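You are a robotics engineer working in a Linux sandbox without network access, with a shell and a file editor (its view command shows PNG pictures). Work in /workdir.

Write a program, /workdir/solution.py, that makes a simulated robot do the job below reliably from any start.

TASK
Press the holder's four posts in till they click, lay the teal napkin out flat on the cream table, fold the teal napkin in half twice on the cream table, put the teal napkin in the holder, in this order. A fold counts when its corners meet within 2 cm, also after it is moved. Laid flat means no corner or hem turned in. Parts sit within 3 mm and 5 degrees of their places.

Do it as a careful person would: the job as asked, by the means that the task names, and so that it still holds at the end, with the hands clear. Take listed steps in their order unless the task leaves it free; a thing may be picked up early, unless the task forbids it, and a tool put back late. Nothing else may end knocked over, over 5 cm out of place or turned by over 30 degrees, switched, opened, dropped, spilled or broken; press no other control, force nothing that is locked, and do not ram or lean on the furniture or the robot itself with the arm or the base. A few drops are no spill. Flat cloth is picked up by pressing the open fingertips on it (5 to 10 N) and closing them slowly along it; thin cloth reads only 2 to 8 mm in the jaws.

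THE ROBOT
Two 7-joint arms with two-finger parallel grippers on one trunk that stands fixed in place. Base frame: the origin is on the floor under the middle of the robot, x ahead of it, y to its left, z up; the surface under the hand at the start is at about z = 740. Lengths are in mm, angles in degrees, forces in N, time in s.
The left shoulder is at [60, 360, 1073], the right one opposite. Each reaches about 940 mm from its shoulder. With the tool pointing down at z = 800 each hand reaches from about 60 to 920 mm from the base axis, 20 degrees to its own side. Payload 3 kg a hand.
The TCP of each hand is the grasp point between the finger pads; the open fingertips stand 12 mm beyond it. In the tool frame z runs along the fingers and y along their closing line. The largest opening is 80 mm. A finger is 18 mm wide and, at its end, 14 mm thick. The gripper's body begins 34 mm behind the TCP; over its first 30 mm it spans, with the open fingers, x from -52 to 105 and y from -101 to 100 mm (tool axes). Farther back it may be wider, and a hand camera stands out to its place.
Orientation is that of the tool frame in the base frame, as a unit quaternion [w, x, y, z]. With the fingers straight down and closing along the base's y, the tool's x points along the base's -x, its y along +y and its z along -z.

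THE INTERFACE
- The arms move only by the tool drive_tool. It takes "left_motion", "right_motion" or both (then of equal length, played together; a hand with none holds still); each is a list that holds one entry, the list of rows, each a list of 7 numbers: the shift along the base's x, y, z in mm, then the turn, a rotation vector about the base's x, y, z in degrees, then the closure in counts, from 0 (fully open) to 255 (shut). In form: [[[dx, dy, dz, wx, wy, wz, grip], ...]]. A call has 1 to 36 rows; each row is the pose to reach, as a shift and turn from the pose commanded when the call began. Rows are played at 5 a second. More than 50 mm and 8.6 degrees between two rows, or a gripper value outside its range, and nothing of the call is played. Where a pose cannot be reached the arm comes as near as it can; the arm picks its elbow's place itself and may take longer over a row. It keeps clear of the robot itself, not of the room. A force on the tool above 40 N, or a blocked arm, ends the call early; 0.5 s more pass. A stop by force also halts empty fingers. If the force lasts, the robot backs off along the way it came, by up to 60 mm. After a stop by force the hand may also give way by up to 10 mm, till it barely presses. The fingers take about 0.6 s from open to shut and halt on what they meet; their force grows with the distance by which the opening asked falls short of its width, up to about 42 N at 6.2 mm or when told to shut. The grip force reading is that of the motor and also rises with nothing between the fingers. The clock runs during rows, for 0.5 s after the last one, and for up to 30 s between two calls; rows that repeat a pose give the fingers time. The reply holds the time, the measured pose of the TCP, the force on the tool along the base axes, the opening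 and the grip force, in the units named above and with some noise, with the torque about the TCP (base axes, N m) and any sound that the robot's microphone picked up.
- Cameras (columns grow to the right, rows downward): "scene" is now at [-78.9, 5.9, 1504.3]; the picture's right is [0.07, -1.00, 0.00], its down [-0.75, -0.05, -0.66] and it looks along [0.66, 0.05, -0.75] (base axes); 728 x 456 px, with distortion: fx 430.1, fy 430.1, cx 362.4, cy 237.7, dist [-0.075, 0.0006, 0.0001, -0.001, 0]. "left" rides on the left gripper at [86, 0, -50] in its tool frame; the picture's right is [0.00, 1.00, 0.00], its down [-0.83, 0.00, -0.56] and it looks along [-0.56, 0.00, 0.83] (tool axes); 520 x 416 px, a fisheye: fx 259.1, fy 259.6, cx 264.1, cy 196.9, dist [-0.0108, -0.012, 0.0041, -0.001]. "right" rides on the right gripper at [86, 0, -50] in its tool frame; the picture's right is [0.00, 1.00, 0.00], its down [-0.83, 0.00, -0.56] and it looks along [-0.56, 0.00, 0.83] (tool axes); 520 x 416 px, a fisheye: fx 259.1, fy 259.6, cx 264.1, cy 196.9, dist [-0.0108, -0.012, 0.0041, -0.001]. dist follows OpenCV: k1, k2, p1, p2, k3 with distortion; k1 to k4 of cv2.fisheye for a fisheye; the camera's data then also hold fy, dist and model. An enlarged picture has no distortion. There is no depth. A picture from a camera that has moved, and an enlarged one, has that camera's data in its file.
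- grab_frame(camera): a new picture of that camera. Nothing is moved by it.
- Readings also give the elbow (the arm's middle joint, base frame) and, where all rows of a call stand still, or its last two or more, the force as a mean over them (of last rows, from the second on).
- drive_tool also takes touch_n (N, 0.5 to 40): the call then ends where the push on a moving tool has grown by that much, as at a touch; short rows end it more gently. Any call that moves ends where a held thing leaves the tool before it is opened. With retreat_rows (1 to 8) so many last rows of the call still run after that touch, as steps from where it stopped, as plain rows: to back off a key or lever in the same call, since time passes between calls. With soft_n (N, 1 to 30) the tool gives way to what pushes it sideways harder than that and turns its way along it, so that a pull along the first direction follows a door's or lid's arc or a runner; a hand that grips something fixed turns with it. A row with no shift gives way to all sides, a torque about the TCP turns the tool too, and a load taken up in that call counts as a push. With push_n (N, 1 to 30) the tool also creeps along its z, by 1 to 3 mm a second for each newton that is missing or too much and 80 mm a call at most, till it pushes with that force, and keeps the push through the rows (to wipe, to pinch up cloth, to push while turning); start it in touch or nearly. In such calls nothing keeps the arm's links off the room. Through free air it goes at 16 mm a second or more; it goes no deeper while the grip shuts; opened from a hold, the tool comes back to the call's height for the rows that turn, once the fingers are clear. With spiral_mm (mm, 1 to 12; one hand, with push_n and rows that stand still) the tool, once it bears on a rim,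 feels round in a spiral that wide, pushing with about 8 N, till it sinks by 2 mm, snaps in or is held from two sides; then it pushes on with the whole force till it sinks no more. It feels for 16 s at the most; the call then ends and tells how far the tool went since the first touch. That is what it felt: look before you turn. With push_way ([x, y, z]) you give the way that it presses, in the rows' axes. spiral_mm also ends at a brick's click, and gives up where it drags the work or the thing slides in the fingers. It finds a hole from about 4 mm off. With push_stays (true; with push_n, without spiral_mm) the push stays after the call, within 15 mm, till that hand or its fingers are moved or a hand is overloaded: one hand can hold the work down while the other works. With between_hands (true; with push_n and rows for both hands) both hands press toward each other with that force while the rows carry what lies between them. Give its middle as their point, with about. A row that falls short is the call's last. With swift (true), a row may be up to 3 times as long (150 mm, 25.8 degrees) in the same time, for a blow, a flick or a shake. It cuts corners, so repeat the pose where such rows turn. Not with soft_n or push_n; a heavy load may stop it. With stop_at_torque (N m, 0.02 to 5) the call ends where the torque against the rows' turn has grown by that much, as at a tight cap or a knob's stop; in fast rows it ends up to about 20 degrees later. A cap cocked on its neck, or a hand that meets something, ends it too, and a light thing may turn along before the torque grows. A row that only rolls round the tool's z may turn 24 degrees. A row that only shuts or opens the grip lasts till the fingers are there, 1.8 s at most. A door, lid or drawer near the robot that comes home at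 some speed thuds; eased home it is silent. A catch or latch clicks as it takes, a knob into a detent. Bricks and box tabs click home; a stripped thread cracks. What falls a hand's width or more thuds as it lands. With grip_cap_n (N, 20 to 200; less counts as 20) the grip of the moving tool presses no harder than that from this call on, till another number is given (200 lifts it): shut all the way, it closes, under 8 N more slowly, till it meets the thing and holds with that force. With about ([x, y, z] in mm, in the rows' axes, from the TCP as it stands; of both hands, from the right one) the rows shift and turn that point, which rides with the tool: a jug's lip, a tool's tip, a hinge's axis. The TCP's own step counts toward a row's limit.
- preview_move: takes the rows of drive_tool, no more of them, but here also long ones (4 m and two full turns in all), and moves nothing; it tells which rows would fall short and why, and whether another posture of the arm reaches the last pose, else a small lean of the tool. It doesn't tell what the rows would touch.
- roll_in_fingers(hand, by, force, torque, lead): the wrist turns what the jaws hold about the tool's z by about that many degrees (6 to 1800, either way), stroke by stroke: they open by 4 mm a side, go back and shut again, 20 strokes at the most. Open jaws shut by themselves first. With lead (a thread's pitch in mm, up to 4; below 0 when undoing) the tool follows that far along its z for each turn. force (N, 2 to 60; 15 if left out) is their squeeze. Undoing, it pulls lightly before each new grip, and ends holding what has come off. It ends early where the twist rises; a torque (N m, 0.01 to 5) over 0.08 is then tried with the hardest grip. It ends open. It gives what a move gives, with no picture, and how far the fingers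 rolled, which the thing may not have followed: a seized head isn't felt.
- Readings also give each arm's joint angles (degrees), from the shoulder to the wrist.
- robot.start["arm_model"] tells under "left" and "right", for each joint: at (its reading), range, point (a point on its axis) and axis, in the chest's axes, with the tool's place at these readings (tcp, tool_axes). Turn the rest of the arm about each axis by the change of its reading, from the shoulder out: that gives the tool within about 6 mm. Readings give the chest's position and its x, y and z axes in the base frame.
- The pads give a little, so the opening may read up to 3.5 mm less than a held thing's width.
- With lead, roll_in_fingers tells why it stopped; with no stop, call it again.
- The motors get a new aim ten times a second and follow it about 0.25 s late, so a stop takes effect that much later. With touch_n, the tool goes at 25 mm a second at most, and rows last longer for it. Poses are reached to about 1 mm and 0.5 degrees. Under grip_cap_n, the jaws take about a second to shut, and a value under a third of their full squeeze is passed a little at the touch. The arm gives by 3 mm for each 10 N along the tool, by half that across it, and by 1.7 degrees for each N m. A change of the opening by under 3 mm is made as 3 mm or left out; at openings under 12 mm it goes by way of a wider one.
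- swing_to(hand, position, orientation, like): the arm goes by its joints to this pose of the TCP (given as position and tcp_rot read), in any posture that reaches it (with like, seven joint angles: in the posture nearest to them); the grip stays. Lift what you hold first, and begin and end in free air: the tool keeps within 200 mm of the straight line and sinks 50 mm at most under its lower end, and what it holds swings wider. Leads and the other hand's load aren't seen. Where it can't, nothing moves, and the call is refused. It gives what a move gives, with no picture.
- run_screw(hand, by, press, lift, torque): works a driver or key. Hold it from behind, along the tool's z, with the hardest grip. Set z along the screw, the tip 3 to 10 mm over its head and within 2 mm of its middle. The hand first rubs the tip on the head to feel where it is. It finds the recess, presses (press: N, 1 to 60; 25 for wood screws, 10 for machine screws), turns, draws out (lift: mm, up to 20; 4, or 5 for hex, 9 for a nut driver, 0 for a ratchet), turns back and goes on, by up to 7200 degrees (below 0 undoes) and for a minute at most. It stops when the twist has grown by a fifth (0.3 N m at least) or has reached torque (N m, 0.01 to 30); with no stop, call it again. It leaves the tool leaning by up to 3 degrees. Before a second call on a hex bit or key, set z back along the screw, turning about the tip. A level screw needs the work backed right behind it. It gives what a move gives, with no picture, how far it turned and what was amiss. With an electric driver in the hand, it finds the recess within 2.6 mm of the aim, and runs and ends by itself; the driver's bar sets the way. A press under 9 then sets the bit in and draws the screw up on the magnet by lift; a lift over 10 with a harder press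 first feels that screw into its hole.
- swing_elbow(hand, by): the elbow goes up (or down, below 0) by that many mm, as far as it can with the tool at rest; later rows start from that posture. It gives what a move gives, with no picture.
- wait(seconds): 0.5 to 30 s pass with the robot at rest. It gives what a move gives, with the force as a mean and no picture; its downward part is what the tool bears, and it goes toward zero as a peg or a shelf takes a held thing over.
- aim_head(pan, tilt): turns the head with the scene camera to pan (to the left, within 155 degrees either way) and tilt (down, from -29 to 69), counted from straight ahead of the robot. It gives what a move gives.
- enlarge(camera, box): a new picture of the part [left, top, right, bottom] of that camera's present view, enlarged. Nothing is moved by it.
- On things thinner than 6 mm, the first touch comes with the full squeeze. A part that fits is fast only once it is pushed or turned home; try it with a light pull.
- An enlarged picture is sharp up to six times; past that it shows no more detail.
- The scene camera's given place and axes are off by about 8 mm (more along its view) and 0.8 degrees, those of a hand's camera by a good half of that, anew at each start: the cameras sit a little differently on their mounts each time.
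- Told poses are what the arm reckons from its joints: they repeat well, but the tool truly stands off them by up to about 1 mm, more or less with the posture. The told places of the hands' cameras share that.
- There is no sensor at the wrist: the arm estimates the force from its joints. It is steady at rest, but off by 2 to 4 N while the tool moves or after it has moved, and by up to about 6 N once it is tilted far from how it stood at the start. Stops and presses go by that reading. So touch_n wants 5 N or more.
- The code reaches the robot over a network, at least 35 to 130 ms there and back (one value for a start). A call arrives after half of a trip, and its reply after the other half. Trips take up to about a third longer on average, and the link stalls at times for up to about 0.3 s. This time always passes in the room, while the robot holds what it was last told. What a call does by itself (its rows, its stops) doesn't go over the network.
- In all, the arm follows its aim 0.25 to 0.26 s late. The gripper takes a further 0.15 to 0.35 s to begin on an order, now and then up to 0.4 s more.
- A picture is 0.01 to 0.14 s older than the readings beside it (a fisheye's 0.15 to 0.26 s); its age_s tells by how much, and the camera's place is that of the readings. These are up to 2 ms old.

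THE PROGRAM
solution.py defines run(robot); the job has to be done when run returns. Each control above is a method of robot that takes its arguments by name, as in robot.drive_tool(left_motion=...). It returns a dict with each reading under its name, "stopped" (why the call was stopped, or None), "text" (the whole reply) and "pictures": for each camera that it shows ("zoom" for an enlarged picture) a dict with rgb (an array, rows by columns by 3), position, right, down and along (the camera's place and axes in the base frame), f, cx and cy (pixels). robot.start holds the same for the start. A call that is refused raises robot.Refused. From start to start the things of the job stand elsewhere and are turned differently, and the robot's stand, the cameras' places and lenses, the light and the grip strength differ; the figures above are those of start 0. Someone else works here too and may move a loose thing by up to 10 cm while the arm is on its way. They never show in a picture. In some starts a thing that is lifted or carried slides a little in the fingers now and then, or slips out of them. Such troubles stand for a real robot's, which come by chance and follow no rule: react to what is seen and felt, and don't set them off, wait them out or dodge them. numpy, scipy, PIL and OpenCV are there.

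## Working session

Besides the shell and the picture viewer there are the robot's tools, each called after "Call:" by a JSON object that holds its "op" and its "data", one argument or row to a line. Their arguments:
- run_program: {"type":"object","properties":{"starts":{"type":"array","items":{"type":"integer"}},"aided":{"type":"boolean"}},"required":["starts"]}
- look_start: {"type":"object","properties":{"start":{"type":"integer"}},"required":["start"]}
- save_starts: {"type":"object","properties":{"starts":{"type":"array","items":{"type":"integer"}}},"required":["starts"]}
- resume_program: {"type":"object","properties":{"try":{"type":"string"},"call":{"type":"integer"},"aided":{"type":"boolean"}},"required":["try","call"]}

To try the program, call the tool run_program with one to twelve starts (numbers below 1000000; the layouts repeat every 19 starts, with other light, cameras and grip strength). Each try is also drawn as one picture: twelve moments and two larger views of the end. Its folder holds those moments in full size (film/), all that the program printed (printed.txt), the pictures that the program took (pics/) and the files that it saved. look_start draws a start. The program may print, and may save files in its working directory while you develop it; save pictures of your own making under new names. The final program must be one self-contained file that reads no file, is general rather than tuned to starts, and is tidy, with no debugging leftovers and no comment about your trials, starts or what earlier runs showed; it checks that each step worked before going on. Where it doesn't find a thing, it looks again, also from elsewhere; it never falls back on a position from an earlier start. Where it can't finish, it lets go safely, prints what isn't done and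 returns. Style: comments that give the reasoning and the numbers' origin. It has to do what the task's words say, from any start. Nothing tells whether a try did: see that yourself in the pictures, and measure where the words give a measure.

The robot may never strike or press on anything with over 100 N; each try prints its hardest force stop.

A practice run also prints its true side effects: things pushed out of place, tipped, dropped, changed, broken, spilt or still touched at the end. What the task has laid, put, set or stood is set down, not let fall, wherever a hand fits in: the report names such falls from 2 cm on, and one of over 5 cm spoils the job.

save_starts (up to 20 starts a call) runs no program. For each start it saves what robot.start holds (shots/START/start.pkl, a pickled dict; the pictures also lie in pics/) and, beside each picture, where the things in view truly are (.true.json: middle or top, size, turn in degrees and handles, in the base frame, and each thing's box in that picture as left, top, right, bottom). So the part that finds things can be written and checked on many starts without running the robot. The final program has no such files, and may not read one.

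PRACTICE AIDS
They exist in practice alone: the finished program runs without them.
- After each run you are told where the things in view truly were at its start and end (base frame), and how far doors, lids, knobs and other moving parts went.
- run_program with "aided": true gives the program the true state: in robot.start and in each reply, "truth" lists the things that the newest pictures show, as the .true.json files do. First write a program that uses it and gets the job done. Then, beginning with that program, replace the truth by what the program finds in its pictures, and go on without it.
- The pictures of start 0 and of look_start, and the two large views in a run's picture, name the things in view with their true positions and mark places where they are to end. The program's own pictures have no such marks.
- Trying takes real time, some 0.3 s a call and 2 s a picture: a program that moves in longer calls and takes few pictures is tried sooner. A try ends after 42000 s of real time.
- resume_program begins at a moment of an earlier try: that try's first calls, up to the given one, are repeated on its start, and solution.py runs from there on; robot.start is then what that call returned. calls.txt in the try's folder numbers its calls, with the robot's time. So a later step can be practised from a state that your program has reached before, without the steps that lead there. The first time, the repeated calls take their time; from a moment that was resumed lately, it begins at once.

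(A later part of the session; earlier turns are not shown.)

```bash
cd /workdir && cat src/zdev.py && sed -n '/^class Pose/,/^class View/p' src/a_core.py && sed -n '/^class Rig/,$p' src/a_core.py
```

```text
SAVED=[]
def nap(rig):
    t=rig.now.get('truth') or []; t=t['things'] if isinstance(t,dict) else t
    return next((x for x in t if x['name']=='teal napkin'),None)
def corners(rig):
    n=nap(rig); return None if n is None else np.array(n['own_corners'])
def keep(room,tag,v,camera='scene'):
    SAVED.append(dict(tag=tag,camera=camera,picture=dict(v.picture,rgb=cv2.imencode('.jpg',v.rgb,[cv2.IMWRITE_JPEG_QUALITY,95,cv2.IMWRITE_JPEG_SAMPLING_FACTOR,cv2.IMWRITE_JPEG_SAMPLING_FACTOR_444])[1]),t=room.rig.now['time_s'],mount=room.rig.mount[camera],cream=room.cream[camera],truth=nap(room.rig),table=room.table,holder=room.holder,block=room.block))
def dump_state(room):
    pickle.dump(dict(mount=room.rig.mount,cream=room.cream,table=room.table,holder=room.holder,block=room.block,home=room.home,lane=room.lane,seated=room.seated),open('state.pkl','wb'))
def restore(room):
    import base64
    s=pickle.loads(base64.b64decode(STATE)); room.rig.mount.update(s.pop('mount')); room.__dict__.update(s); dump_state(room)
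def told(rig):
    n=nap(rig)
    if n is None: return ''
    C=np.array(n['own_corners']); d=lambda i,j: round(dist(C[i],C[j]))
    return f"| open {n['lies_open']} top {n['top_z']:.0f} hems {d(0,1)} {d(1,2)} {d(2,3)} {d(3,0)} diag {d(0,2)} {d(1,3)} z {C[:,2].astype(int)}"
def centring(rig,poses,ahead,offset):
    C=corners(rig)
    if C is None: return ''
    C=C[:,:2]; s=C@ahead; lo,hi=C[s<s.mean()],C[s>=s.mean()]; a=left_of(ahead); out=[]
    for h,p in poses.items():
        f=lambda S: np.interp(p.p[:2]@a,*zip(*sorted((c@a,c@ahead) for c in S))) if np.ptp(S@a)>100 else (S@ahead).mean()
        out.append(round(float(p.p[:2]@ahead-(f(lo)+f(hi))/2),1))
    return out,'border ok' if (C[0]-C.mean(0))@offset>0 else 'BORDER WRONG'
HOLDERS=np.array([[604, -82], [653, -169], [452, -187], [489, -148], [570, -197], [602, -277], [557, -118], [490, -12], [662, -166], [627, -216], [660, -147], [669, -214], [530, -87], [694, -195], [519, -75], [468, -175], [546, -122], [789, -148], [729, -228]])
def K(room): return int(np.argmin(np.linalg.norm(HOLDERS-room.home[:2],axis=1)))
def corner_truth(rig,view,place):
    C=corners(rig)
    if C is None: return ''
    k=int(np.argmin(np.linalg.norm(C[:,:2]-place,axis=1))); out=unit(C[k,:2]-C[:,:2].mean(0))
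    return f"c{k} out {(C[k,:2]-place)@out:.0f} z {C[k,2]-740:.0f}"
def near_truth(rig,place,ahead,across):
    C=corners(rig)
    if C is None: return ''
    return [(k,round((c[:2]-place)@ahead),round((c[:2]-place)@across)) for k,c in enumerate(C) if dist(c[:2],place)<45 and c[2]<770]
def probe(H,tag):
    rig=H.rig
    if 'truth' not in rig.now: return
    for h in H.pinches: keep(H.room,tag,rig.look(h),h)
    C=corners(rig)
    if C is None: return
    hold=Hold(H.poses()); h=next(iter(H.pinches)); a=hold.angle if hold.gap else wrap(rig.pose(h).yaw,180); F=np.array([at(heading(a),0),at(heading(a+90),0),UP])
    log('  @'+tag,round(hold.gap),[rig.width(h) for h in H.pinches],[(F@(c-rig.pose(h).p)).round().astype(int).tolist() for c in C])
def gaps(rig,tag,ahead):
    rig.look('scene'); C=corners(rig)
    if C is None: return
    F=np.array([at(ahead,0),at(left_of(ahead),0),UP]); base=C[np.argmin(C[:,2])]
    log('  #'+tag,'max',round(max(dist(a,b) for a in C for b in C)),[(F@(c-base)).round().astype(int).tolist() for c in C])
def top_view(n,outline,tag):
    room=n.room; h='right'; yaw=bearing(h,outline.box[:2])
    room.travel(h,Pose(at(outline.box[:2]-10*heading(yaw),1000),yaw,-12*heading(yaw)) if dist(outline.box[:2],SHOULDER[h][:2])<650 else Pose(at(outline.box[:2]-20*heading(yaw),1000),yaw),rest=1)
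    keep(room,'top_'+tag,room.look(h),h); room.park()
class Pose:
    """A tool pose: the TCP, a yaw about the vertical and a lean.

    At yaw 0 the hand camera looks along +x and the jaws close along y. The
    lean is a level vector: the fingers point that way by its length in degrees.
    Blending these numbers never winds the wrist the long way round.
    """

    def __init__(self, p, yaw=0.0, lean=(0.0, 0.0)):
        self.p, self.yaw, self.lean = np.array(p, float), float(yaw), np.array(lean, float)

    @property
    def rot(self):
        swing, turn = (cv2.Rodrigues(np.radians(v))[0] for v in ([self.lean[1], -self.lean[0], 0], [0, 0, self.yaw]))
        return swing @ turn @ DOWN

    def moved(self, shift):
        return Pose(self.p + shift, self.yaw, self.lean)

    @property
    def tilt(self):
        return float(self.lean @ heading(self.yaw))

    def at_height(self, z):
        return Pose(at(self.p, z), self.yaw, self.lean)

    def blend(self, other, t):
        return Pose(self.p + t * (other.p - self.p), self.yaw + t * (other.yaw - self.yaw),
                    self.lean + t * (other.lean - self.lean))
    def __repr__(self): return f"<{self.p} yaw {self.yaw:.0f} lean {self.lean}>"  # DEV


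def tilted(p, yaw, tilt):
    """A pose tilted about the jaws' closing line, so both fingertips stay level; above 0 the camera dips."""
    return Pose(p, yaw, tilt * heading(yaw))


def dip(tilt):
    """How far under the TCP a tilted finger's lowest edge lies."""
    return TIP * math.cos(math.radians(tilt)) + FINGER[0] / 2 * math.sin(math.radians(abs(tilt)))


def bearing(hand, p):
    """The direction from that hand's shoulder to a place."""
    return angle_of(np.asarray(p)[:2] - SHOULDER[hand][:2])


def wrist_of(hand, pose):
    z = pose.rot[:, 2]
    flange = pose.p - WRIST_BACK * z
    # The wrist's middle lies beside the tool's axis, toward the forearm, which comes from above.
    back = SHOULDER[hand] + 150.0 * UP - flange
    return flange + WRIST_OFF * unit(back - (back @ z) * z)


def elbow_of(hand, wrist):
    """The elbow stands in the arm's upright plane; a hand drawn in sends it back and outward."""
    arm = wrist - SHOULDER[hand]
    length = np.linalg.norm(arm)
    rise = math.asin(arm[2] / length) + math.acos((UPPER_ARM ** 2 + length ** 2 - FOREARM ** 2) / (2 * UPPER_ARM * length))
    return SHOULDER[hand] + UPPER_ARM * at(math.cos(rise) * unit(arm[:2]), math.sin(rise))


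def reaches(hand, pose, spare=0.0):
    """Whether the arm gets there with its last joint in range and its elbow off the wall on the left."""
    wrist, (low, high) = wrist_of(hand, pose), ROLL_RANGE[hand]
    if not (ARM_MIN + spare <= dist(wrist, SHOULDER[hand]) <= ARM_MAX - spare and low <= pose.yaw - bearing(hand, pose.p) <= high):
        return False
    # With the hand high and drawn in, the arm also swivels its elbow outward, by up to 50 mm.
    return hand == "right" or (elbow_of(hand, wrist)[1] < max(ELBOW_MAX_Y, wrist[1])
                               and dist(pose.p[:2], SHOULDER[hand][:2]) > np.interp(pose.p[2], (880, 900, 1000), (0, 300, 360)))


def wrist_bend(hand, pose):
    """The angle between forearm and fingers at a pose within reach."""
    wrist = wrist_of(hand, pose)
    return math.degrees(math.acos(unit(wrist - elbow_of(hand, wrist)) @ pose.rot[:, 2]))


# ---- Cameras ----

class View:
class Rig:
    """Keeps the latest readings and turns poses into rows."""

    def __init__(self, robot):
        self.robot = robot
        self.now = dict(robot.start)
        self.opening = {h: self.width(h) if self.width(h) > 16 else 0.0 for h in HANDS}
        self.mount = {c: np.zeros(6) for c in ("scene",) + HANDS}
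        self.clicks = 0

    def note(self, reply):
        self.now.update(reply)
        self.clicks += "snap" in str(reply.get("heard"))
        if reply.get("heard"): log("      heard", reply["heard"], self.now["time_s"])  # DEV
        if self.now["left_elbow"][1] > 410: log("      ELBOW", self.now["left_elbow"], self.pose("left"), self.now["left_joint angles"])  # DEV
        if self.now["time_s"] > CAP: raise SystemError("cap")  # DEV
        return reply

    def width(self, hand):
        return self.now[hand + "_width"]

    def force(self, hand):
        return np.array(self.now[hand + "_wrist_force"], float)

    def rot(self, hand):
        w, x, y, z = self.now[hand + "_tcp_rot"]
        return Rotation.from_quat([x, y, z, w]).as_matrix()

    def pose(self, hand):
        rot, p = self.rot(hand), self.now[hand + "_position"]
        z = rot[:, 2]
        lean = unit(z[:2]) * math.degrees(math.acos(np.clip(-z[2], -1, 1)))
        yaw = angle_of((Pose(p, 0.0, lean).rot @ DOWN).T @ -rot[:, 0])
        middle = bearing(hand, p) + np.mean(ROLL_RANGE[hand])
        return Pose(p, middle + wrap(yaw - middle), lean)

    @staticmethod
    def rows(start, steps):
        """The rows for [(pose, opening), ...] from a start; their turns run on past half a turn."""
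        rows, last = [], np.zeros(3)
        for pose, opening in steps:
            turn = Rotation.from_matrix(pose.rot @ start.rot.T).as_rotvec(degrees=True)
            last = min(turn, turn - 360 * unit(turn), key=lambda option: dist(option, last))
            rows.append([*map(float, pose.p - start.p), *map(float, last),
                         int(np.clip(round(255 * (1 - opening / FULL_OPEN)), 0, 255))])
        return rows

    def can_follow(self, way):
        """Whether the robot's own preview finds a list of {hand: pose} within reach and clear of itself."""
        motions = {hand + "_motion": [self.rows(self.pose(hand), [(poses[hand], 0) for poses in way])]
                   for hand in way[0]}
        try:
            text = self.robot.preview_move(**motions)["text"]
        except self.robot.Refused:
            log("      preview refused")  # DEV
            return False
        if "fall short" in text: log("      preview", text.replace("\n", " | ")[:200])  # DEV
        return "fall short" not in text

    def play(self, steps, **options):
        """Plays {hand: [(pose, opening), ...]}; a stop ends it."""
        starts = {hand: self.pose(hand) for hand in steps}
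        for first in range(0, len(next(iter(steps.values()))), MAX_ROWS):
            motions = {}
            for hand in steps:
                part = steps[hand][first:first + MAX_ROWS]
                motions[hand + "_motion"] = [self.rows(starts[hand], part)]
                starts[hand], self.opening[hand] = part[-1]
            reply = self.note(self.robot.drive_tool(**motions, **options))
            if reply["stopped"]:
                log("      stop:", reply["stopped"][:110], {h: self.pose(h) for h in steps})  # DEV
                break
        return reply

    def follow(self, ways, speed=200.0, opening=None, rest=0, **options):
        """Takes the hands through {hand: [poses]} together, starting and ending gently."""
        ways = {h: [self.pose(h)] + list(w) for h, w in ways.items()}
        legs = len(next(iter(ways.values()))) - 1
        # Each leg's length in rows: five rows a second, at most 45 mm and 7.5 degrees a row.
        spans = [max(max(dist(w[i].p, w[i + 1].p) / min(speed / 5, 45.0),
                         math.hypot(w[i + 1].yaw - w[i].yaw, dist(w[i].lean, w[i + 1].lean)) / 7.0, 1e-3)
                     for w in ways.values()) for i in range(legs)]
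        marks = np.r_[0.0, np.cumsum(spans)]
        count = math.ceil(marks[-1]) + (1 if marks[-1] > 1.5 else 0)
        steps = np.ones(count)
        steps[[0, -1]] = 0.5
        times = np.interp(np.cumsum(steps) / steps.sum() * marks[-1], marks, np.arange(legs + 1))
        rows = {}
        for hand, way in ways.items():
            gap = self.opening[hand] if opening is None else opening
            poses = [way[min(int(t), legs - 1)].blend(way[min(int(t), legs - 1) + 1], t - min(int(t), legs - 1))
                     for t in times]
            rows[hand] = [(pose, gap) for pose in poses + poses[-1:] * rest]
        return self.play(rows, **options)

    def go(self, goals, **options):
        return self.follow({h: [pose] for h, pose in goals.items()}, **options)

    def set_jaws(self, hands, opening, rows=1, rest=2, **options):
        """Takes the jaws to that opening in so many rows, with the hands at rest."""
        return self.play({h: [(self.pose(h), w) for w in [*np.linspace(self.opening[h], opening, rows + 1)[1:]] + [opening] * rest]
                          for h in hands}, **options)

    def swing(self, hand, pose, joints):
        """Goes to a pose by the joints, to the posture nearest to those angles; by rows if that is refused."""
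        x, y, z, w = map(float, Rotation.from_matrix(pose.rot).as_quat())
        try:
            self.note(self.robot.swing_to(hand=hand, position=pose.p.tolist(), orientation=[w, x, y, z],
                                          like=[float(angle) for angle in joints]))
        except self.robot.Refused:
            log("      swing refused")  # DEV
            self.go({hand: pose})

    def wait(self, seconds):
        return self.note(self.robot.wait(seconds=seconds))

    def look(self, camera):
        picture = self.note(self.robot.grab_frame(camera=camera))["pictures"][camera]
        return View(picture, self.mount[camera])

    def enlarge(self, view, points):
        """The part of the head's present view that holds these points, enlarged."""
        pixels = view.project(points)
        box = np.r_[np.maximum(pixels.min(0), 0), np.minimum(pixels.max(0), view.size - 1)]
        reply = self.note(self.robot.enlarge(camera="scene", box=[int(v) for v in box]))
        return View(reply["pictures"]["zoom"], self.mount["scene"])
# DEV<


def devtruth(rig, name):
    t = rig.now.get("truth") or []
    t = t["things"] if isinstance(t, dict) else t
    return [(x.get("centre"), x.get("tilt"), x.get("yaw")) if "own_corners" not in x else (np.array(x["own_corners"]).astype(int).tolist(), x["lies_open"], x["top_z"]) for x in t if x["name"] == name]
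# DEV>
```

```bash
cd /workdir && cat >> src/z48.py <<'E'
def crease(n,lean=15,dwell=8):
    H=n.hands; rig=n.rig; hold=Hold(H.poses())
    P=hold.poses(hold.middle-[0.21*(lean+6),0],TOUCH_Z+6+0.25*lean,0,lean); log('crease',P)
    rig.go(P,speed=40); H.press(4.0,HANDS); rig.wait(dwell/5); probe(H,'creased'); log(H.poses(),[rig.force(h) for h in HANDS])
    H.work_jaws(44,{h:np.array([16.0,0]) for h in HANDS}); probe(H,'opened'); H.shift(40*UP,speed=70); probe(H,'up'); H.rise()
E
/tmp/mk.sh 121_start60 z48.py <<'E'
def run(robot):
    room=Room(robot); restore(room); n=Napkin(room); H=n.hands
    margin(n,13); o=n.see('m')
    lg=H.let_go; H.let_go=lambda: crease(n)
    o=n.halve(o,n.fold_second,n.square_misfit); H.let_go=lg
    log('loaded?',o and n.put_in_holder(o))
E
```

```text
2871 lines
```

Call:
{"op": "resume_program", "data": {
  "try": "121_start60",
  "call": 391,
  "aided": true
}}

```text
start 60: the program ran to its end; ended at 828 s after 121 calls; force stops 0; side effects: none; picture: runs/146_start60/film.png
truly, at the start (base frame, mm): napkin holder middle [489.0, -147.0, 749.0], turned 110.0 degrees; beech post middle [389.0, 413.0, 778.0], turned -105.0 degrees; beech post middle [437.0, 400.0, 778.0], turned -105.0 degrees; beech post middle [486.0, 388.0, 778.0], turned -105.0 degrees; beech post middle [534.0, 375.0, 778.0], turned -105.0 degrees; teal napkin middle [570.0, 210.0, 763.0], its own corners [[502.0, 184.0, 741.0], [620.0, 111.0, 742.0], [523.0, 213.0, 777.0], [482.0, 322.0, 741.0]], 18% lying open; cream table top [620.0, 70.0, 740.0], turned -90.0 degrees; holder top [489.0, -147.0, 758.0], turned 110.0 degrees; drilled block middle [462.0, 394.0, 749.0], turned -105.0 degrees
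truly, at the end (base frame, mm): napkin holder middle [535.0, -129.0, 749.0], turned 87.0 degrees; beech post middle [529.0, -250.0, 779.0], turned -168.0 degrees; beech post middle [542.0, -7.0, 779.0], turned -158.0 degrees; beech post middle [414.0, -122.0, 779.0], turned -172.0 degrees; beech post middle [657.0, -135.0, 779.0], turned -153.0 degrees; teal napkin middle [538.0, -140.0, 761.0], its own corners [[452.0, -56.0, 762.0], [457.0, -47.0, 759.0], [449.0, -46.0, 759.0], [446.0, -55.0, 762.0]], 26% lying open; cream table top [620.0, 70.0, 740.0], turned -90.0 degrees; holder top [535.0, -129.0, 758.0], turned 87.0 degrees; drink can ring pull middle [553.0, -573.0, 1024.0], turned to -0.0 degrees (shut 0.0, open 100.0); drink can middle [548.0, -570.0, 968.0], turned -120.0 degrees
truly, parts that move: drink can ring pull turns from 0 (shut) to 100 (open) degrees: -0 at the start, -0 to -0 on the way, -0 at the end
```

```bash
cd /workdir && /tmp/r.sh creased,opened,up,fold_second,hang,loaded 4
```

```text
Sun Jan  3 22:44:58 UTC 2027
146_start60
edge -3.0
  @held max 358 [1.6] [[-121, -106, -29], [100, 136, -29], [118, 138, -30], [-124, -125, -28]] [163. 171. 184. 179.] 661.8
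SEE m #3 [654. 126.  31.] 374 187 fill 0.904 cell [0.0, 0.34, 0.96] area 63 C 4 | 0.5 top 757 hems 327 21 362 20 diag 345 345 z [741 742 741 743] t 679
  middle [[-162, 7], [165, 9], [183, -3], [-179, -4]]
  pinch off [ 1.3  0.2 -0.1] [ 0.8  0.1 -0.2] F [5.9 6.7] w [3.8, 2.2] t 704.5
  @held 159 [3.8, 2.2] [[-154, 7, -27], [157, 15, -27], [168, 9, -28], [-166, 2, -27]]
  left behind 0.0
  @hang 160 [2.2, 2.2] [[-17, -1, -169], [-7, 1, -176], [-8, 8, -184], [-20, 4, -179]]
  @down 158 [2.2, 2.2] [[-164, 0, -17], [-155, 9, -21], [-168, 11, -21], [-171, 4, -18]]
crease {'left': <[615.7 238.9 761.8] yaw -89 lean [15.  -8.7]>, 'right': <[615.7  80.7 761.8] yaw 91 lean [15.   9.4]>}
  @creased 157 [2.2, 1.9] [[-158, -1, -14], [-148, 8, -17], [-161, 10, -17], [-165, 2, -14]]
{'left': <[615.7 238.8 758.3] yaw -90 lean [15.  -8.6]>, 'right': <[615.1  81.5 760.5] yaw 90 lean [15.1  9.6]>} [array([ 0.1, -2.9,  4. ]), array([2.2, 4.2, 4.6])]
  @opened 159 [43.8, 43.8] [[-176, -3, -19], [-167, 6, -22], [-180, 7, -22], [-183, -1, -20]]
  @up 159 [43.8, 43.8] [[-176, -3, -53], [-167, 6, -56], [-180, 7, -56], [-183, -1, -53]]
SEE fold_second #19 [545. 146.  -1.] 193 191 fill 0.907 cell [0.0, 0.01, 0.81] area 33 C 3 | 0.26 top 757 hems 14 13 9 7 diag 11 19 z [744 741 741 744] t 736
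  #fold_second max 19 [[-10, -9, 3], [0, 0, 0], [-13, 1, 0], [-17, -7, 3]]
 misfit 15
SEE fetched #20 [545. 146.  -1.] 193 191 fill 0.907 cell [0.0, 0.01, 0.81] area 33 C 3 | 0.26 top 757 hems 14 13 9 7 diag 11 19 z [744 741 741 744] t 783
      untwist -8.5 2.2
  middle [[-175, -9], [-165, 0], [-178, 1], [-182, -7]]
  pinch off [ 1.5  0.6 -0.1] [ 0.8  0.2 -0.2] F [6.  4.7] w [3.8, 2.9] t 803.0
  @held 159 [3.8, 2.9] [[-162, -9, -27], [-152, 3, -31], [-165, 3, -31], [-169, -8, -28]]
  left behind 0.0
  @hang 159 [3.5, 2.9] [[-28, -18, -169], [-15, -13, -183], [-17, -10, -184], [-26, -15, -178]]
  @down 158 [3.5, 2.2] [[-168, -12, -21], [-164, -4, -24], [-172, -2, -24], [-174, -11, -21]]
SEE loaded #30 [ 540. -144.   -0.] 197 191 fill 0.897 cell [0.0, 0.01, 0.78] area 34 C 3 | 0.26 top 779 hems 11 8 10 6 diag 11 14 z [762 759 759 762] t 828
  #loaded max 14 [[-5, -9, 3], [0, 0, 0], [-8, 1, 0], [-11, -8, 3]]
loaded? True
```

View /workdir/v/a.png

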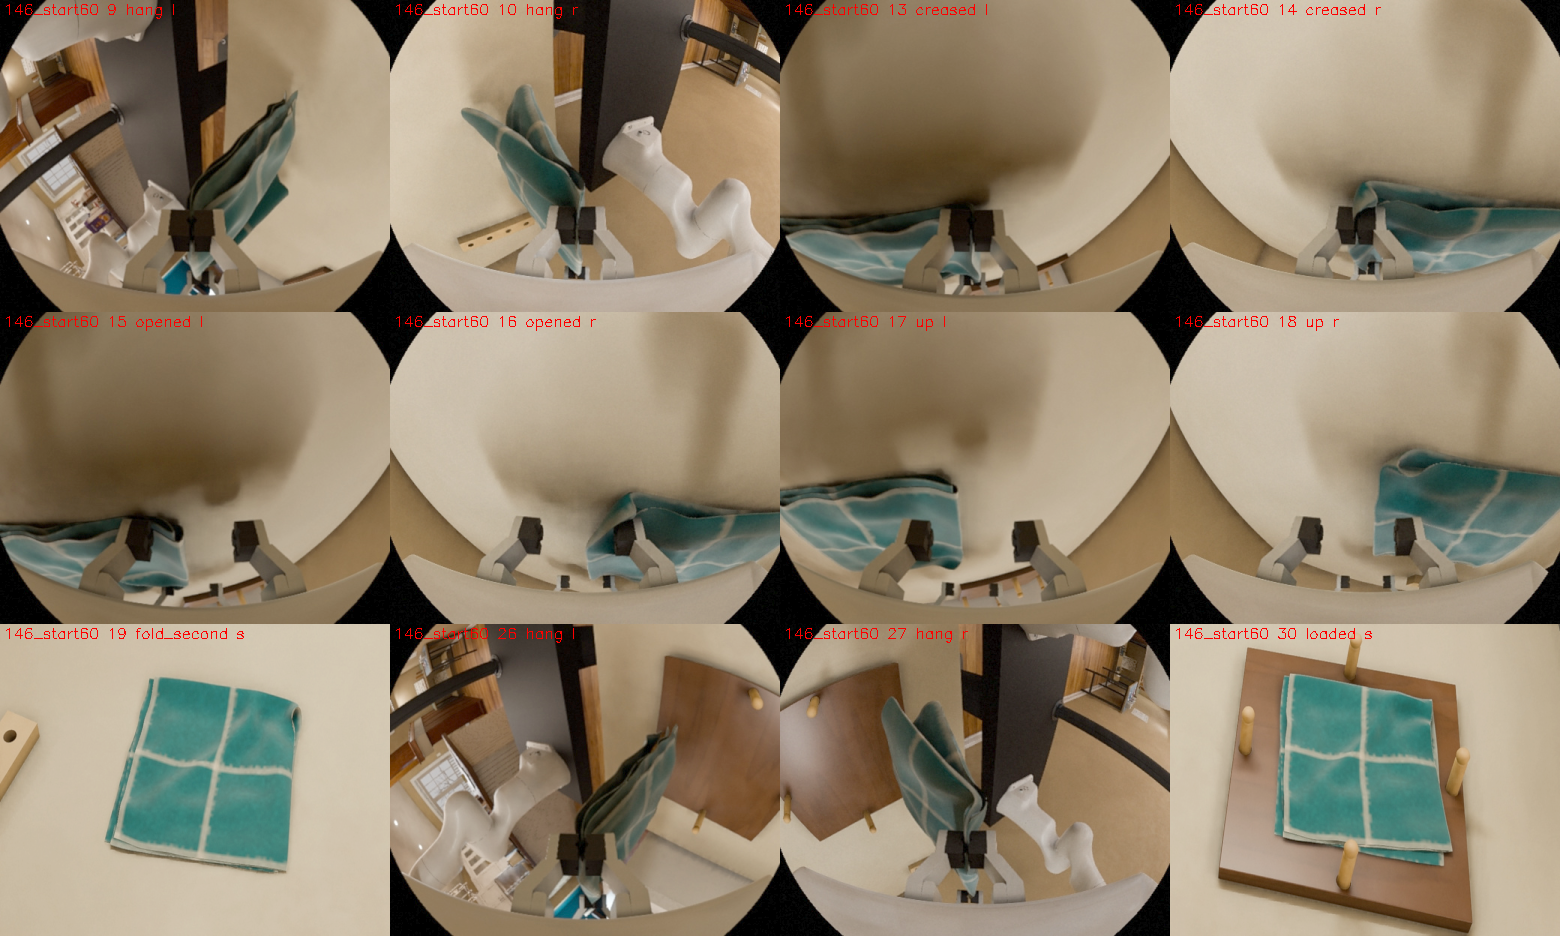

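```bash
cd /workdir && cat >> src/z48.py <<'E'
def page(n,table,mode,back=26,push=6.0,depths=(9,168),lead=0,jaws=40,pics=False,tilt=9):
    """table: (gap, lean) ascending; the hands are above the crease already"""
    H=n.hands; rig=n.rig; room=n.room; hold=Hold(H.poses()); a=heading(0); line=left_of(a)
    rig.go({h:tilted(at(p.p,TRAVEL_Z),-90*SIDE[h],tilt) for h,p in H.poses().items()},opening=jaws,rest=2)
    V={h:room.look(h) for h in HANDS}; tip={}
    for h,p in H.poses().items():
        g=p.p[:2]-20*a-SIDE[h]*25*line; e=find_edge(V[h],room.cream[h],g,-a); tip[h]=g[0]-e
    g=np.array([tip['left']-50,H.poses()['left'].p[1]+9]); rim=g[1]-find_edge(V['left'],room.cream['left'],g,-line)
    C0=corners(rig); log('PAGE',mode,back,push,'tip',tip,'rim',rim,'corners',(C0-[tip['left'],rim,740]).round().astype(int).tolist())
    def pose(h,gap,z0):
        th=np.interp(gap,*zip(*table)); c,s=heading(th); r=14+gap/2
        P=tilted([tip[h]-back-14+r*c-12*s,rim-depths[HANDS.index(h)],z0+r*s+12*(c-1)],-90*SIDE[h],tilt); return Pose(P.p,P.yaw,P.lean+th*a)
    H.pinches={h:Pinch((0,0),90,jaws) for h in HANDS}; H.raked={h:-SIDE[h] for h in HANDS}
    z={h:TABLE_Z+dip(tilt) for h in HANDS}
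    H.descend({h:pose(h,jaws,z[h]+10) for h in HANDS}); H.press(push,HANDS)
    z={h:z[h]+rig.pose(h).p[2]-pose(h,jaws,z[h]).p[2] for h in HANDS}; log('  z',z)
    def st(tag):
        if pics:
            for h in HANDS: jaw(n,h)
        else: rig.look('left')
        log('   ',tag,[rig.width(h) for h in HANDS],[round(rig.pose(h).p[2]-pose(h,rig.opening[h],z[h]).p[2],1) for h in HANDS],[rig.force(h)[2] for h in HANDS],(corners(rig)-C0)[:,:2].round().astype(int).tolist())
    st('down'); opt=dict(push_n=push,push_way=STRAIGHT_DOWN)
    if mode=='steps':
        for gaps_ in ((34,28,25),(21.5,18),(15,12),(8,4,0,0)):
            rig.play({h:[(rig.pose(h),gaps_[0])]+[(pose(h,g,z[h]),w) for g,w in zip(gaps_,gaps_[1:]+gaps_[-1:])] for h in HANDS},**opt); st(gaps_[-1])
    else:
        G=list(np.linspace(jaws,0,13))
        rig.play({h:[(pose(h,g,z[h]),w) for g,w in zip([jaws]*lead+G[1:]+[0,0],G[1:]+[0,0])] for h in HANDS},**opt); st('shut')
    rig.go({h:tilted(p.p+20*UP,-90*SIDE[h],tilt) for h,p in H.poses().items()},speed=60); st('up')
    return all(map(H.holds,HANDS))
E
/tmp/mk.sh 121_start60 z48.py <<'E'
def run(robot):
    room=Room(robot); restore(room); n=Napkin(room); H=n.hands
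    margin(n,13); o=n.see('m'); n.fold_second(o); end=np.array([620.,160])
    T=((0,22),(12,27),(15,24),(18,18),(21,11),(24,4),(27,-2),(47,-2.5))
    for mode,back,lead,pics in (('steps',26,0,True),('flow',26,2,False),('flow',23,1,False)):
        if not page(n,T,mode,back,lead=lead,pics=pics): H.let_go(); continue
        relay(n,'laid',DOUBLED_LAY,end,pics=False); H.let_go(); side_pic(n)
E
```

```text
2902 lines
```

Call:
{"op": "resume_program", "data": {
  "try": "121_start60",
  "call": 391,
  "aided": true
}}

```text
start 60: the program crashed; ended at 734 s after 48 calls; force stops 0; side effects: none; picture: runs/147_start60/film.png
truly, at the start (base frame, mm): napkin holder middle [489.0, -147.0, 749.0], turned 110.0 degrees; beech post middle [389.0, 413.0, 778.0], turned -105.0 degrees; beech post middle [437.0, 400.0, 778.0], turned -105.0 degrees; beech post middle [486.0, 388.0, 778.0], turned -105.0 degrees; beech post middle [534.0, 375.0, 778.0], turned -105.0 degrees; teal napkin middle [570.0, 210.0, 763.0], its own corners [[502.0, 184.0, 741.0], [620.0, 111.0, 742.0], [523.0, 213.0, 777.0], [482.0, 322.0, 741.0]], 18% lying open; cream table top [620.0, 70.0, 740.0], turned -90.0 degrees; holder top [489.0, -147.0, 758.0], turned 110.0 degrees; drilled block middle [462.0, 394.0, 749.0], turned -105.0 degrees
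truly, at the end (base frame, mm): napkin holder middle [740.0, -284.0, 749.0], turned 85.0 degrees; beech post middle [730.0, -406.0, 779.0], turned -170.0 degrees; beech post middle [751.0, -163.0, 779.0], turned -160.0 degrees; beech post middle [619.0, -274.0, 779.0], turned -174.0 degrees; beech post middle [862.0, -294.0, 779.0], turned -155.0 degrees; teal napkin middle [539.0, 153.0, 743.0], its own corners [[455.0, 240.0, 745.0], [461.0, 247.0, 741.0], [450.0, 249.0, 741.0], [448.0, 240.0, 744.0]], 26% lying open; cream table top [620.0, 70.0, 740.0], turned -90.0 degrees; holder top [740.0, -284.0, 758.0], turned 85.0 degrees; drilled block middle [461.0, 395.0, 749.0], turned -104.0 degrees
truly, parts that move: drink can ring pull turns from 0 (shut) to 100 (open) degrees: -0 at the start, -0 to -0 on the way, -0 at the end
Traceback (most recent call last):
  File "solution.py", line 2897, in run
    try: _run(robot)
         ~~~~^^^^^^^
  File "solution.py", line 2890, in run
    if not page(n,T,mode,back,lead=lead,pics=pics): H.let_go(); continue
           ~~~~^^^^^^^^^^^^^^^^^^^^^^^^^^^^^^^^^^^
  File "solution.py", line 2861, in page
    g=p.p[:2]-20*a-SIDE[h]*25*line; e=find_edge(V[h],room.cream[h],g,-a); tip[h]=g[0]-e
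                                                                                 ~~~~^~
TypeError: unsupported operand type(s) for -: 'float' and 'NoneType'
```

```bash
cd /workdir && /tmp/r.sh j 4
```

```text
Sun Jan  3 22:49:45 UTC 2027
147_start60
edge -3.5
  @held max 359 [1.6] [[-121, -106, -30], [100, 135, -30], [119, 138, -31], [-124, -126, -29]] [164. 171. 185. 179.] 663.0
SEE m #3 [654. 124.  31.] 375 187 fill 0.905 cell [0.0, 0.3, 0.95] area 63 C 4 | 0.5 top 759 hems 328 20 363 22 diag 346 346 z [741 742 741 743] t 681
  middle [[-163, 7], [166, 8], [183, -3], [-181, -6]]
  pinch off [ 1.1  0.3 -0. ] [ 1.1  0.3 -0.2] F [6.3 4.9] w [3.8, 1.9] t 707.1
  @held 159 [3.8, 1.9] [[-155, 7, -27], [158, 13, -27], [167, 9, -28], [-170, -1, -26]]
  left behind 0.0
  @hang 158 [3.8, 1.9] [[-20, 1, -168], [-10, 1, -178], [-12, 8, -184], [-21, 2, -178]]
  @down 158 [3.8, 1.9] [[-165, 2, -17], [-159, 9, -21], [-170, 11, -21], [-172, 2, -18]]
```

View /workdir/v/a.png

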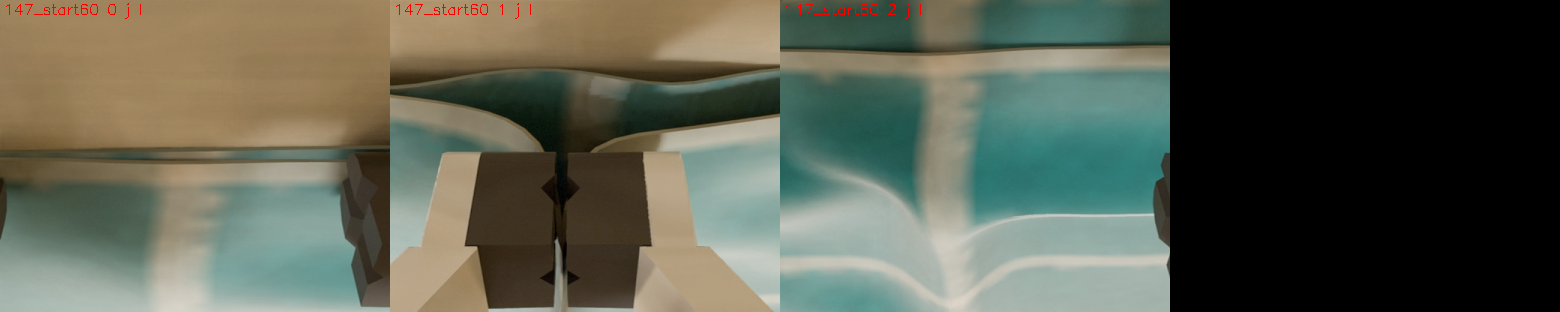

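```bash
cd /workdir && sed -n '/^def find_edge/,/^def find_corner/p' src/e_shape.py; python3 - <<'E'
s=open('/workdir/src/z48.py').read()
s=s.replace("rig.go({h:tilted(at(p.p,TRAVEL_Z),-90*SIDE[h],tilt) for h,p in H.poses().items()},opening=jaws,rest=2)","rig.go({h:tilted([630,p.p[1],TRAVEL_Z],-90*SIDE[h],tilt) for h,p in H.poses().items()},opening=jaws,rest=2)")
s=s.replace("g=p.p[:2]-20*a-SIDE[h]*25*line; e=","g=p.p[:2]+3*a-SIDE[h]*25*line; keep(room,'j',V[h],h); e=")
open('/workdir/src/z48.py','w').write(s)
E
/tmp/mk.sh 121_start60 z48.py <<'E'
def run(robot):
    room=Room(robot); restore(room); n=Napkin(room); H=n.hands
    margin(n,13); o=n.see('m'); n.fold_second(o); end=np.array([620.,160]); SAVED.clear()
    T=((0,22),(12,27),(15,24),(18,18),(21,11),(24,4),(27,-2),(47,-2.5))
    for mode,back,lead,pics in (('steps',26,0,True),('flow',26,2,False),('flow',23,1,False)):
        if not page(n,T,mode,back,lead=lead,pics=pics): H.let_go(); continue
        relay(n,'laid',DOUBLED_LAY,end,pics=False); H.let_go(); side_pic(n)
E
```

```text
def find_edge(view, cream, guess, inward):
    """How far inward of a guess the cloth's edge lies; or None."""
    grid = level_grid(guess, left_of(inward), inward, (-35, 35), (-45, 45))
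    points = edge_points(cloth_in(view, cream, grid), seen(view, grid), np.arange(0, len(grid), 4))
    return np.median(points[:, 1]) / 2 - 45 if len(points) > 12 else None


def find_corner(view, cream, guess, ahead, across, reach, length=110.0):
2902 lines
```

Call:
{"op": "resume_program", "data": {
  "try": "121_start60",
  "call": 391,
  "aided": true
}}

```text
start 60: the program ran to its end; ended at 823 s after 117 calls; force stops 0; side effects: none; picture: runs/148_start60/film.png
truly, at the start (base frame, mm): napkin holder middle [489.0, -147.0, 749.0], turned 110.0 degrees; beech post middle [389.0, 413.0, 778.0], turned -105.0 degrees; beech post middle [437.0, 400.0, 778.0], turned -105.0 degrees; beech post middle [486.0, 388.0, 778.0], turned -105.0 degrees; beech post middle [534.0, 375.0, 778.0], turned -105.0 degrees; teal napkin middle [570.0, 210.0, 763.0], its own corners [[502.0, 184.0, 741.0], [620.0, 111.0, 742.0], [523.0, 213.0, 777.0], [482.0, 322.0, 741.0]], 18% lying open; cream table top [620.0, 70.0, 740.0], turned -90.0 degrees; holder top [489.0, -147.0, 758.0], turned 110.0 degrees; drilled block middle [462.0, 394.0, 749.0], turned -105.0 degrees
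truly, at the end (base frame, mm): napkin holder middle [740.0, -284.0, 749.0], turned 85.0 degrees; beech post middle [751.0, -163.0, 779.0], turned -160.0 degrees; beech post middle [619.0, -274.0, 779.0], turned -174.0 degrees; beech post middle [862.0, -294.0, 779.0], turned -155.0 degrees; teal napkin middle [539.0, 155.0, 743.0], its own corners [[467.0, 254.0, 743.0], [448.0, 238.0, 741.0], [445.0, 244.0, 742.0], [446.0, 238.0, 746.0]], 26% lying open; cream table top [620.0, 70.0, 740.0], turned -90.0 degrees; drilled block middle [461.0, 395.0, 749.0], turned -104.0 degrees
truly, parts that move: drink can ring pull turns from 0 (shut) to 100 (open) degrees: -0 at the start, -0 to -0 on the way, -0 at the end
```

```bash
cd /workdir && /tmp/r.sh j 4
```

```text
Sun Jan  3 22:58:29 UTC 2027
148_start60
edge -3.5
  @held max 359 [1.6] [[-122, -107, -30], [101, 136, -30], [119, 138, -31], [-125, -125, -29]] [165. 172. 185. 179.] 663.3
SEE m #3 [654. 125.  31.] 373 186 fill 0.908 cell [0.0, 0.33, 0.95] area 63 C 4 | 0.5 top 757 hems 328 21 363 21 diag 345 346 z [741 742 741 743] t 680
  middle [[-162, 6], [166, 8], [183, -4], [-180, -4]]
  pinch off [1.4 0.3 0.1] [ 1.   0.2 -0.1] F [4.9 6.7] w [2.6, 1.9] t 703.1
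  @held 160 [2.6, 1.9] [[-155, 6, -28], [156, 13, -28], [168, 8, -29], [-169, 0, -27]]
  left behind 0.0
  @hang 159 [2.6, 1.9] [[-21, 2, -170], [-12, 0, -179], [-14, 9, -184], [-22, 2, -179]]
  @down 159 [2.6, 1.9] [[-163, 1, -17], [-156, 5, -20], [-167, 8, -20], [-171, 0, -18]]
PAGE steps 26 6.0 tip {'left': np.float64(635.8), 'right': np.float64(631.1)} rim 247.2 corners [[-179, -5, 4], [-172, -1, 1], [-183, 3, 1], [-187, -5, 3]]
  z {'left': np.float64(756.08918269259), 'right': np.float64(755.7891826925901)}
    down [39.7, 39.7] [np.float64(0.0), np.float64(-0.0)] [np.float64(4.4), np.float64(5.2)] [[0, 0], [0, 0], [0, 0], [0, 0]]
    25 [24.6, 25.0] [np.float64(-1.6), np.float64(-0.8)] [np.float64(3.0), np.float64(4.1)] [[1, 0], [1, 0], [2, -1], [2, -1]]
    18 [16.0, 17.6] [np.float64(-1.5), np.float64(-1.2)] [np.float64(7.1), np.float64(5.2)] [[1, -1], [1, -1], [1, -2], [2, -1]]
    12 [12.2, 10.9] [np.float64(-1.2), np.float64(-1.3)] [np.float64(7.7), np.float64(5.8)] [[0, 0], [0, 0], [0, -1], [0, -1]]
    0 [2.6, 2.9] [np.float64(-0.5), np.float64(1.9)] [np.float64(6.0), np.float64(5.7)] [[-4, 0], [-3, -1], [-3, -2], [-2, -2]]
    up [1.9, 2.6] [np.float64(17.0), np.float64(18.2)] [np.float64(-0.6), np.float64(-0.8)] [[-12, -3], [-10, -3], [-10, -4], [-10, -4]]
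  @   hang max 21 [1.9, 2.6] [[-28, 7, -172], [-21, -2, -190], [-24, 7, -190], [-31, 1, -183]] [174. 191. 191. 185.] 752.4
  @laid max 10 [1.9, 2.6] [[-165, 5, -18], [-169, -1, -22], [-175, 5, -20], [-173, 2, -18]] [166. 170. 176. 174.] 757.3
PAGE flow 26 6.0 tip {'left': np.float64(632.4), 'right': np.float64(629.9)} rim 245.3 corners [[-177, -2, 4], [-180, -7, 1], [-186, -1, 2], [-185, -5, 4]]
  z {'left': np.float64(756.2891826925901), 'right': np.float64(755.58918269259)}
    down [39.7, 40.3] [np.float64(-0.0), np.float64(0.0)] [np.float64(4.9), np.float64(5.1)] [[0, 0], [0, 0], [0, 0], [0, 0]]
    shut [4.2, 3.8] [np.float64(-0.5), np.float64(-0.1)] [np.float64(11.0), np.float64(7.9)] [[1, 0], [0, -1], [1, -1], [1, -1]]
    up [3.8, 3.8] [np.float64(15.6), np.float64(15.4)] [np.float64(-1.7), np.float64(-0.8)] [[-3, 0], [-4, 0], [-3, 0], [-3, 0]]
  @   hang max 24 [3.8, 3.8] [[-18, 11, -164], [-12, 0, -184], [-14, 4, -186], [-21, 0, -181]] [165. 184. 186. 182.] 782.1
  @laid max 20 [3.8, 3.8] [[-156, 9, -19], [-168, 1, -21], [-173, 4, -20], [-173, -1, -16]] [157. 169. 174. 174.] 787.0
PAGE flow 23 6.0 tip {'left': np.float64(639.7), 'right': np.float64(640.9)} rim 246.8 corners [[-175, -1, 4], [-186, -10, 1], [-192, -7, 2], [-191, -12, 6]]
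  z {'left': np.float64(756.18918269259), 'right': np.float64(755.58918269259)}
    down [39.7, 39.7] [np.float64(0.0), np.float64(0.0)] [np.float64(5.3), np.float64(7.5)] [[0, 0], [0, 0], [0, 0], [0, 0]]
    shut [2.2, 2.6] [np.float64(-0.6), np.float64(-0.4)] [np.float64(8.0), np.float64(6.9)] [[3, 0], [2, 0], [3, -1], [3, 0]]
    up [1.9, 2.2] [np.float64(16.2), np.float64(15.3)] [np.float64(0.0), np.float64(-1.1)] [[0, 2], [-1, 1], [0, 1], [-1, 2]]
  @   hang max 41 [1.9, 2.2] [[-21, 14, -160], [-14, -8, -194], [-15, 2, -188], [-27, 0, -181]] [162. 194. 188. 183.] 812.0
  @laid max 26 [1.6, 2.2] [[-153, 16, -20], [-172, 0, -22], [-174, 6, -21], [-173, 0, -17]] [155. 173. 175. 174.] 817.0
```

View /workdir/v/a.png

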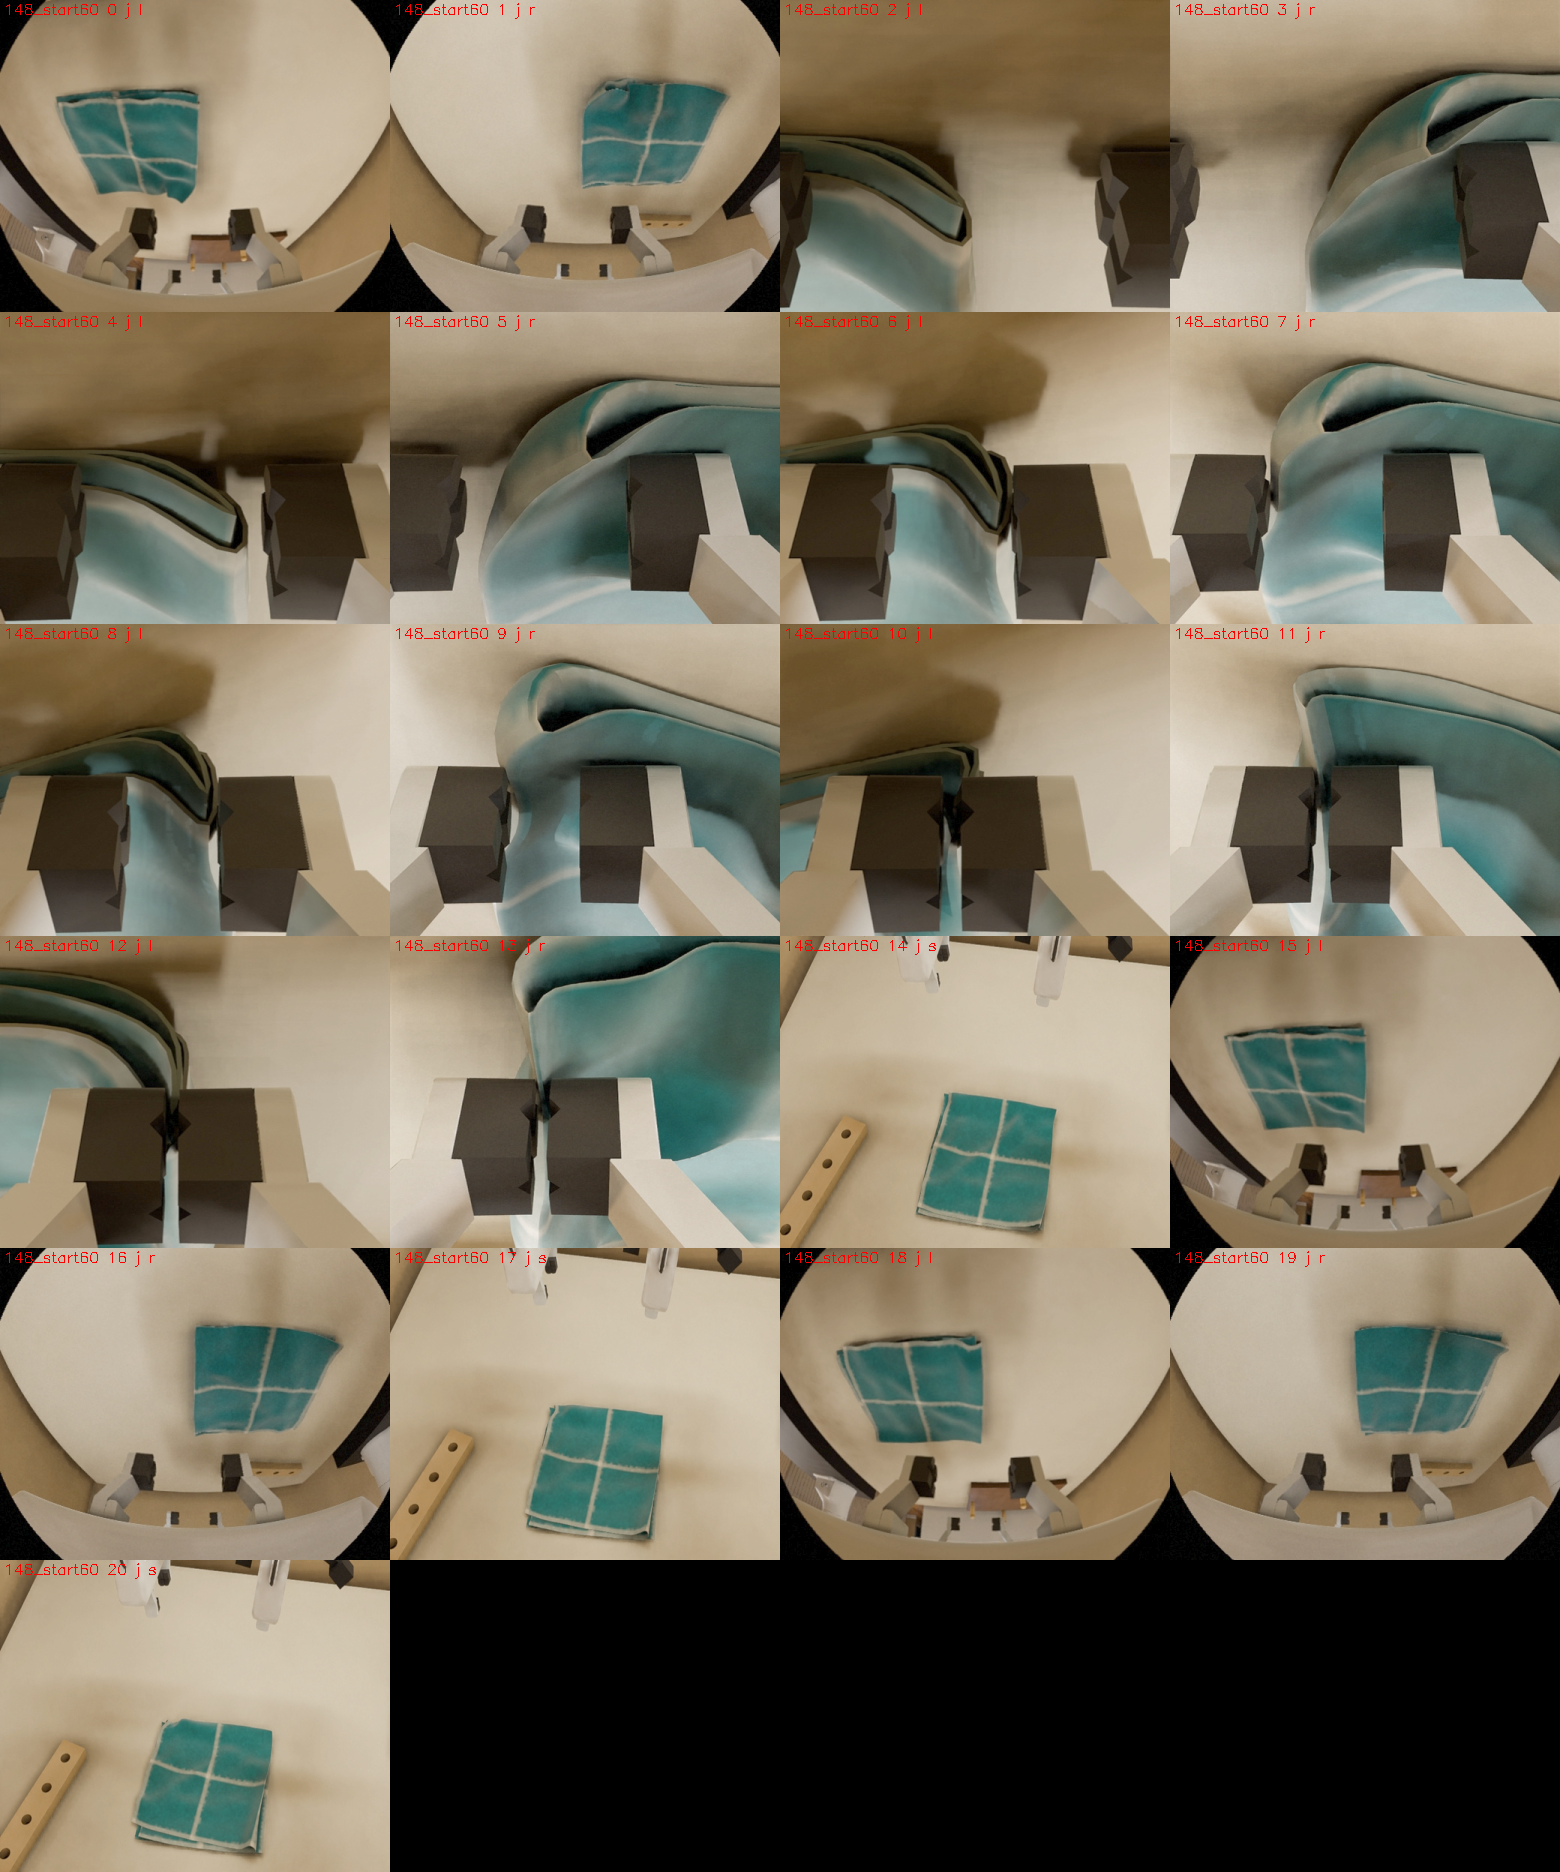

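```bash
cd /workdir && /tmp/mk.sh 121_start60 z48.py <<'E'
def run(robot):
    room=Room(robot); restore(room); n=Napkin(room); H=n.hands
    margin(n,13); o=n.see('m'); n.fold_second(o); end=np.array([620.,160]); SAVED.clear()
    T=((0,6),(3.4,8),(6.7,15),(10,22),(13.3,22),(16.7,18),(20,11),(23.3,4),(26.7,-2),(47,-2.5))
    P=((0,-3),(47,-2.5))
    for tab,back,lead in ((T,26,1),(T,26,2),(P,24,1),(T,29,1)):
        if not page(n,tab,'flow',back,lead=lead,depths=(15,165)): H.let_go(); continue
        jaw(n); jaw(n,'right'); relay(n,'laid',DOUBLED_LAY,end,pics=False); H.let_go(); side_pic(n)
E
```

```text
2903 lines
```

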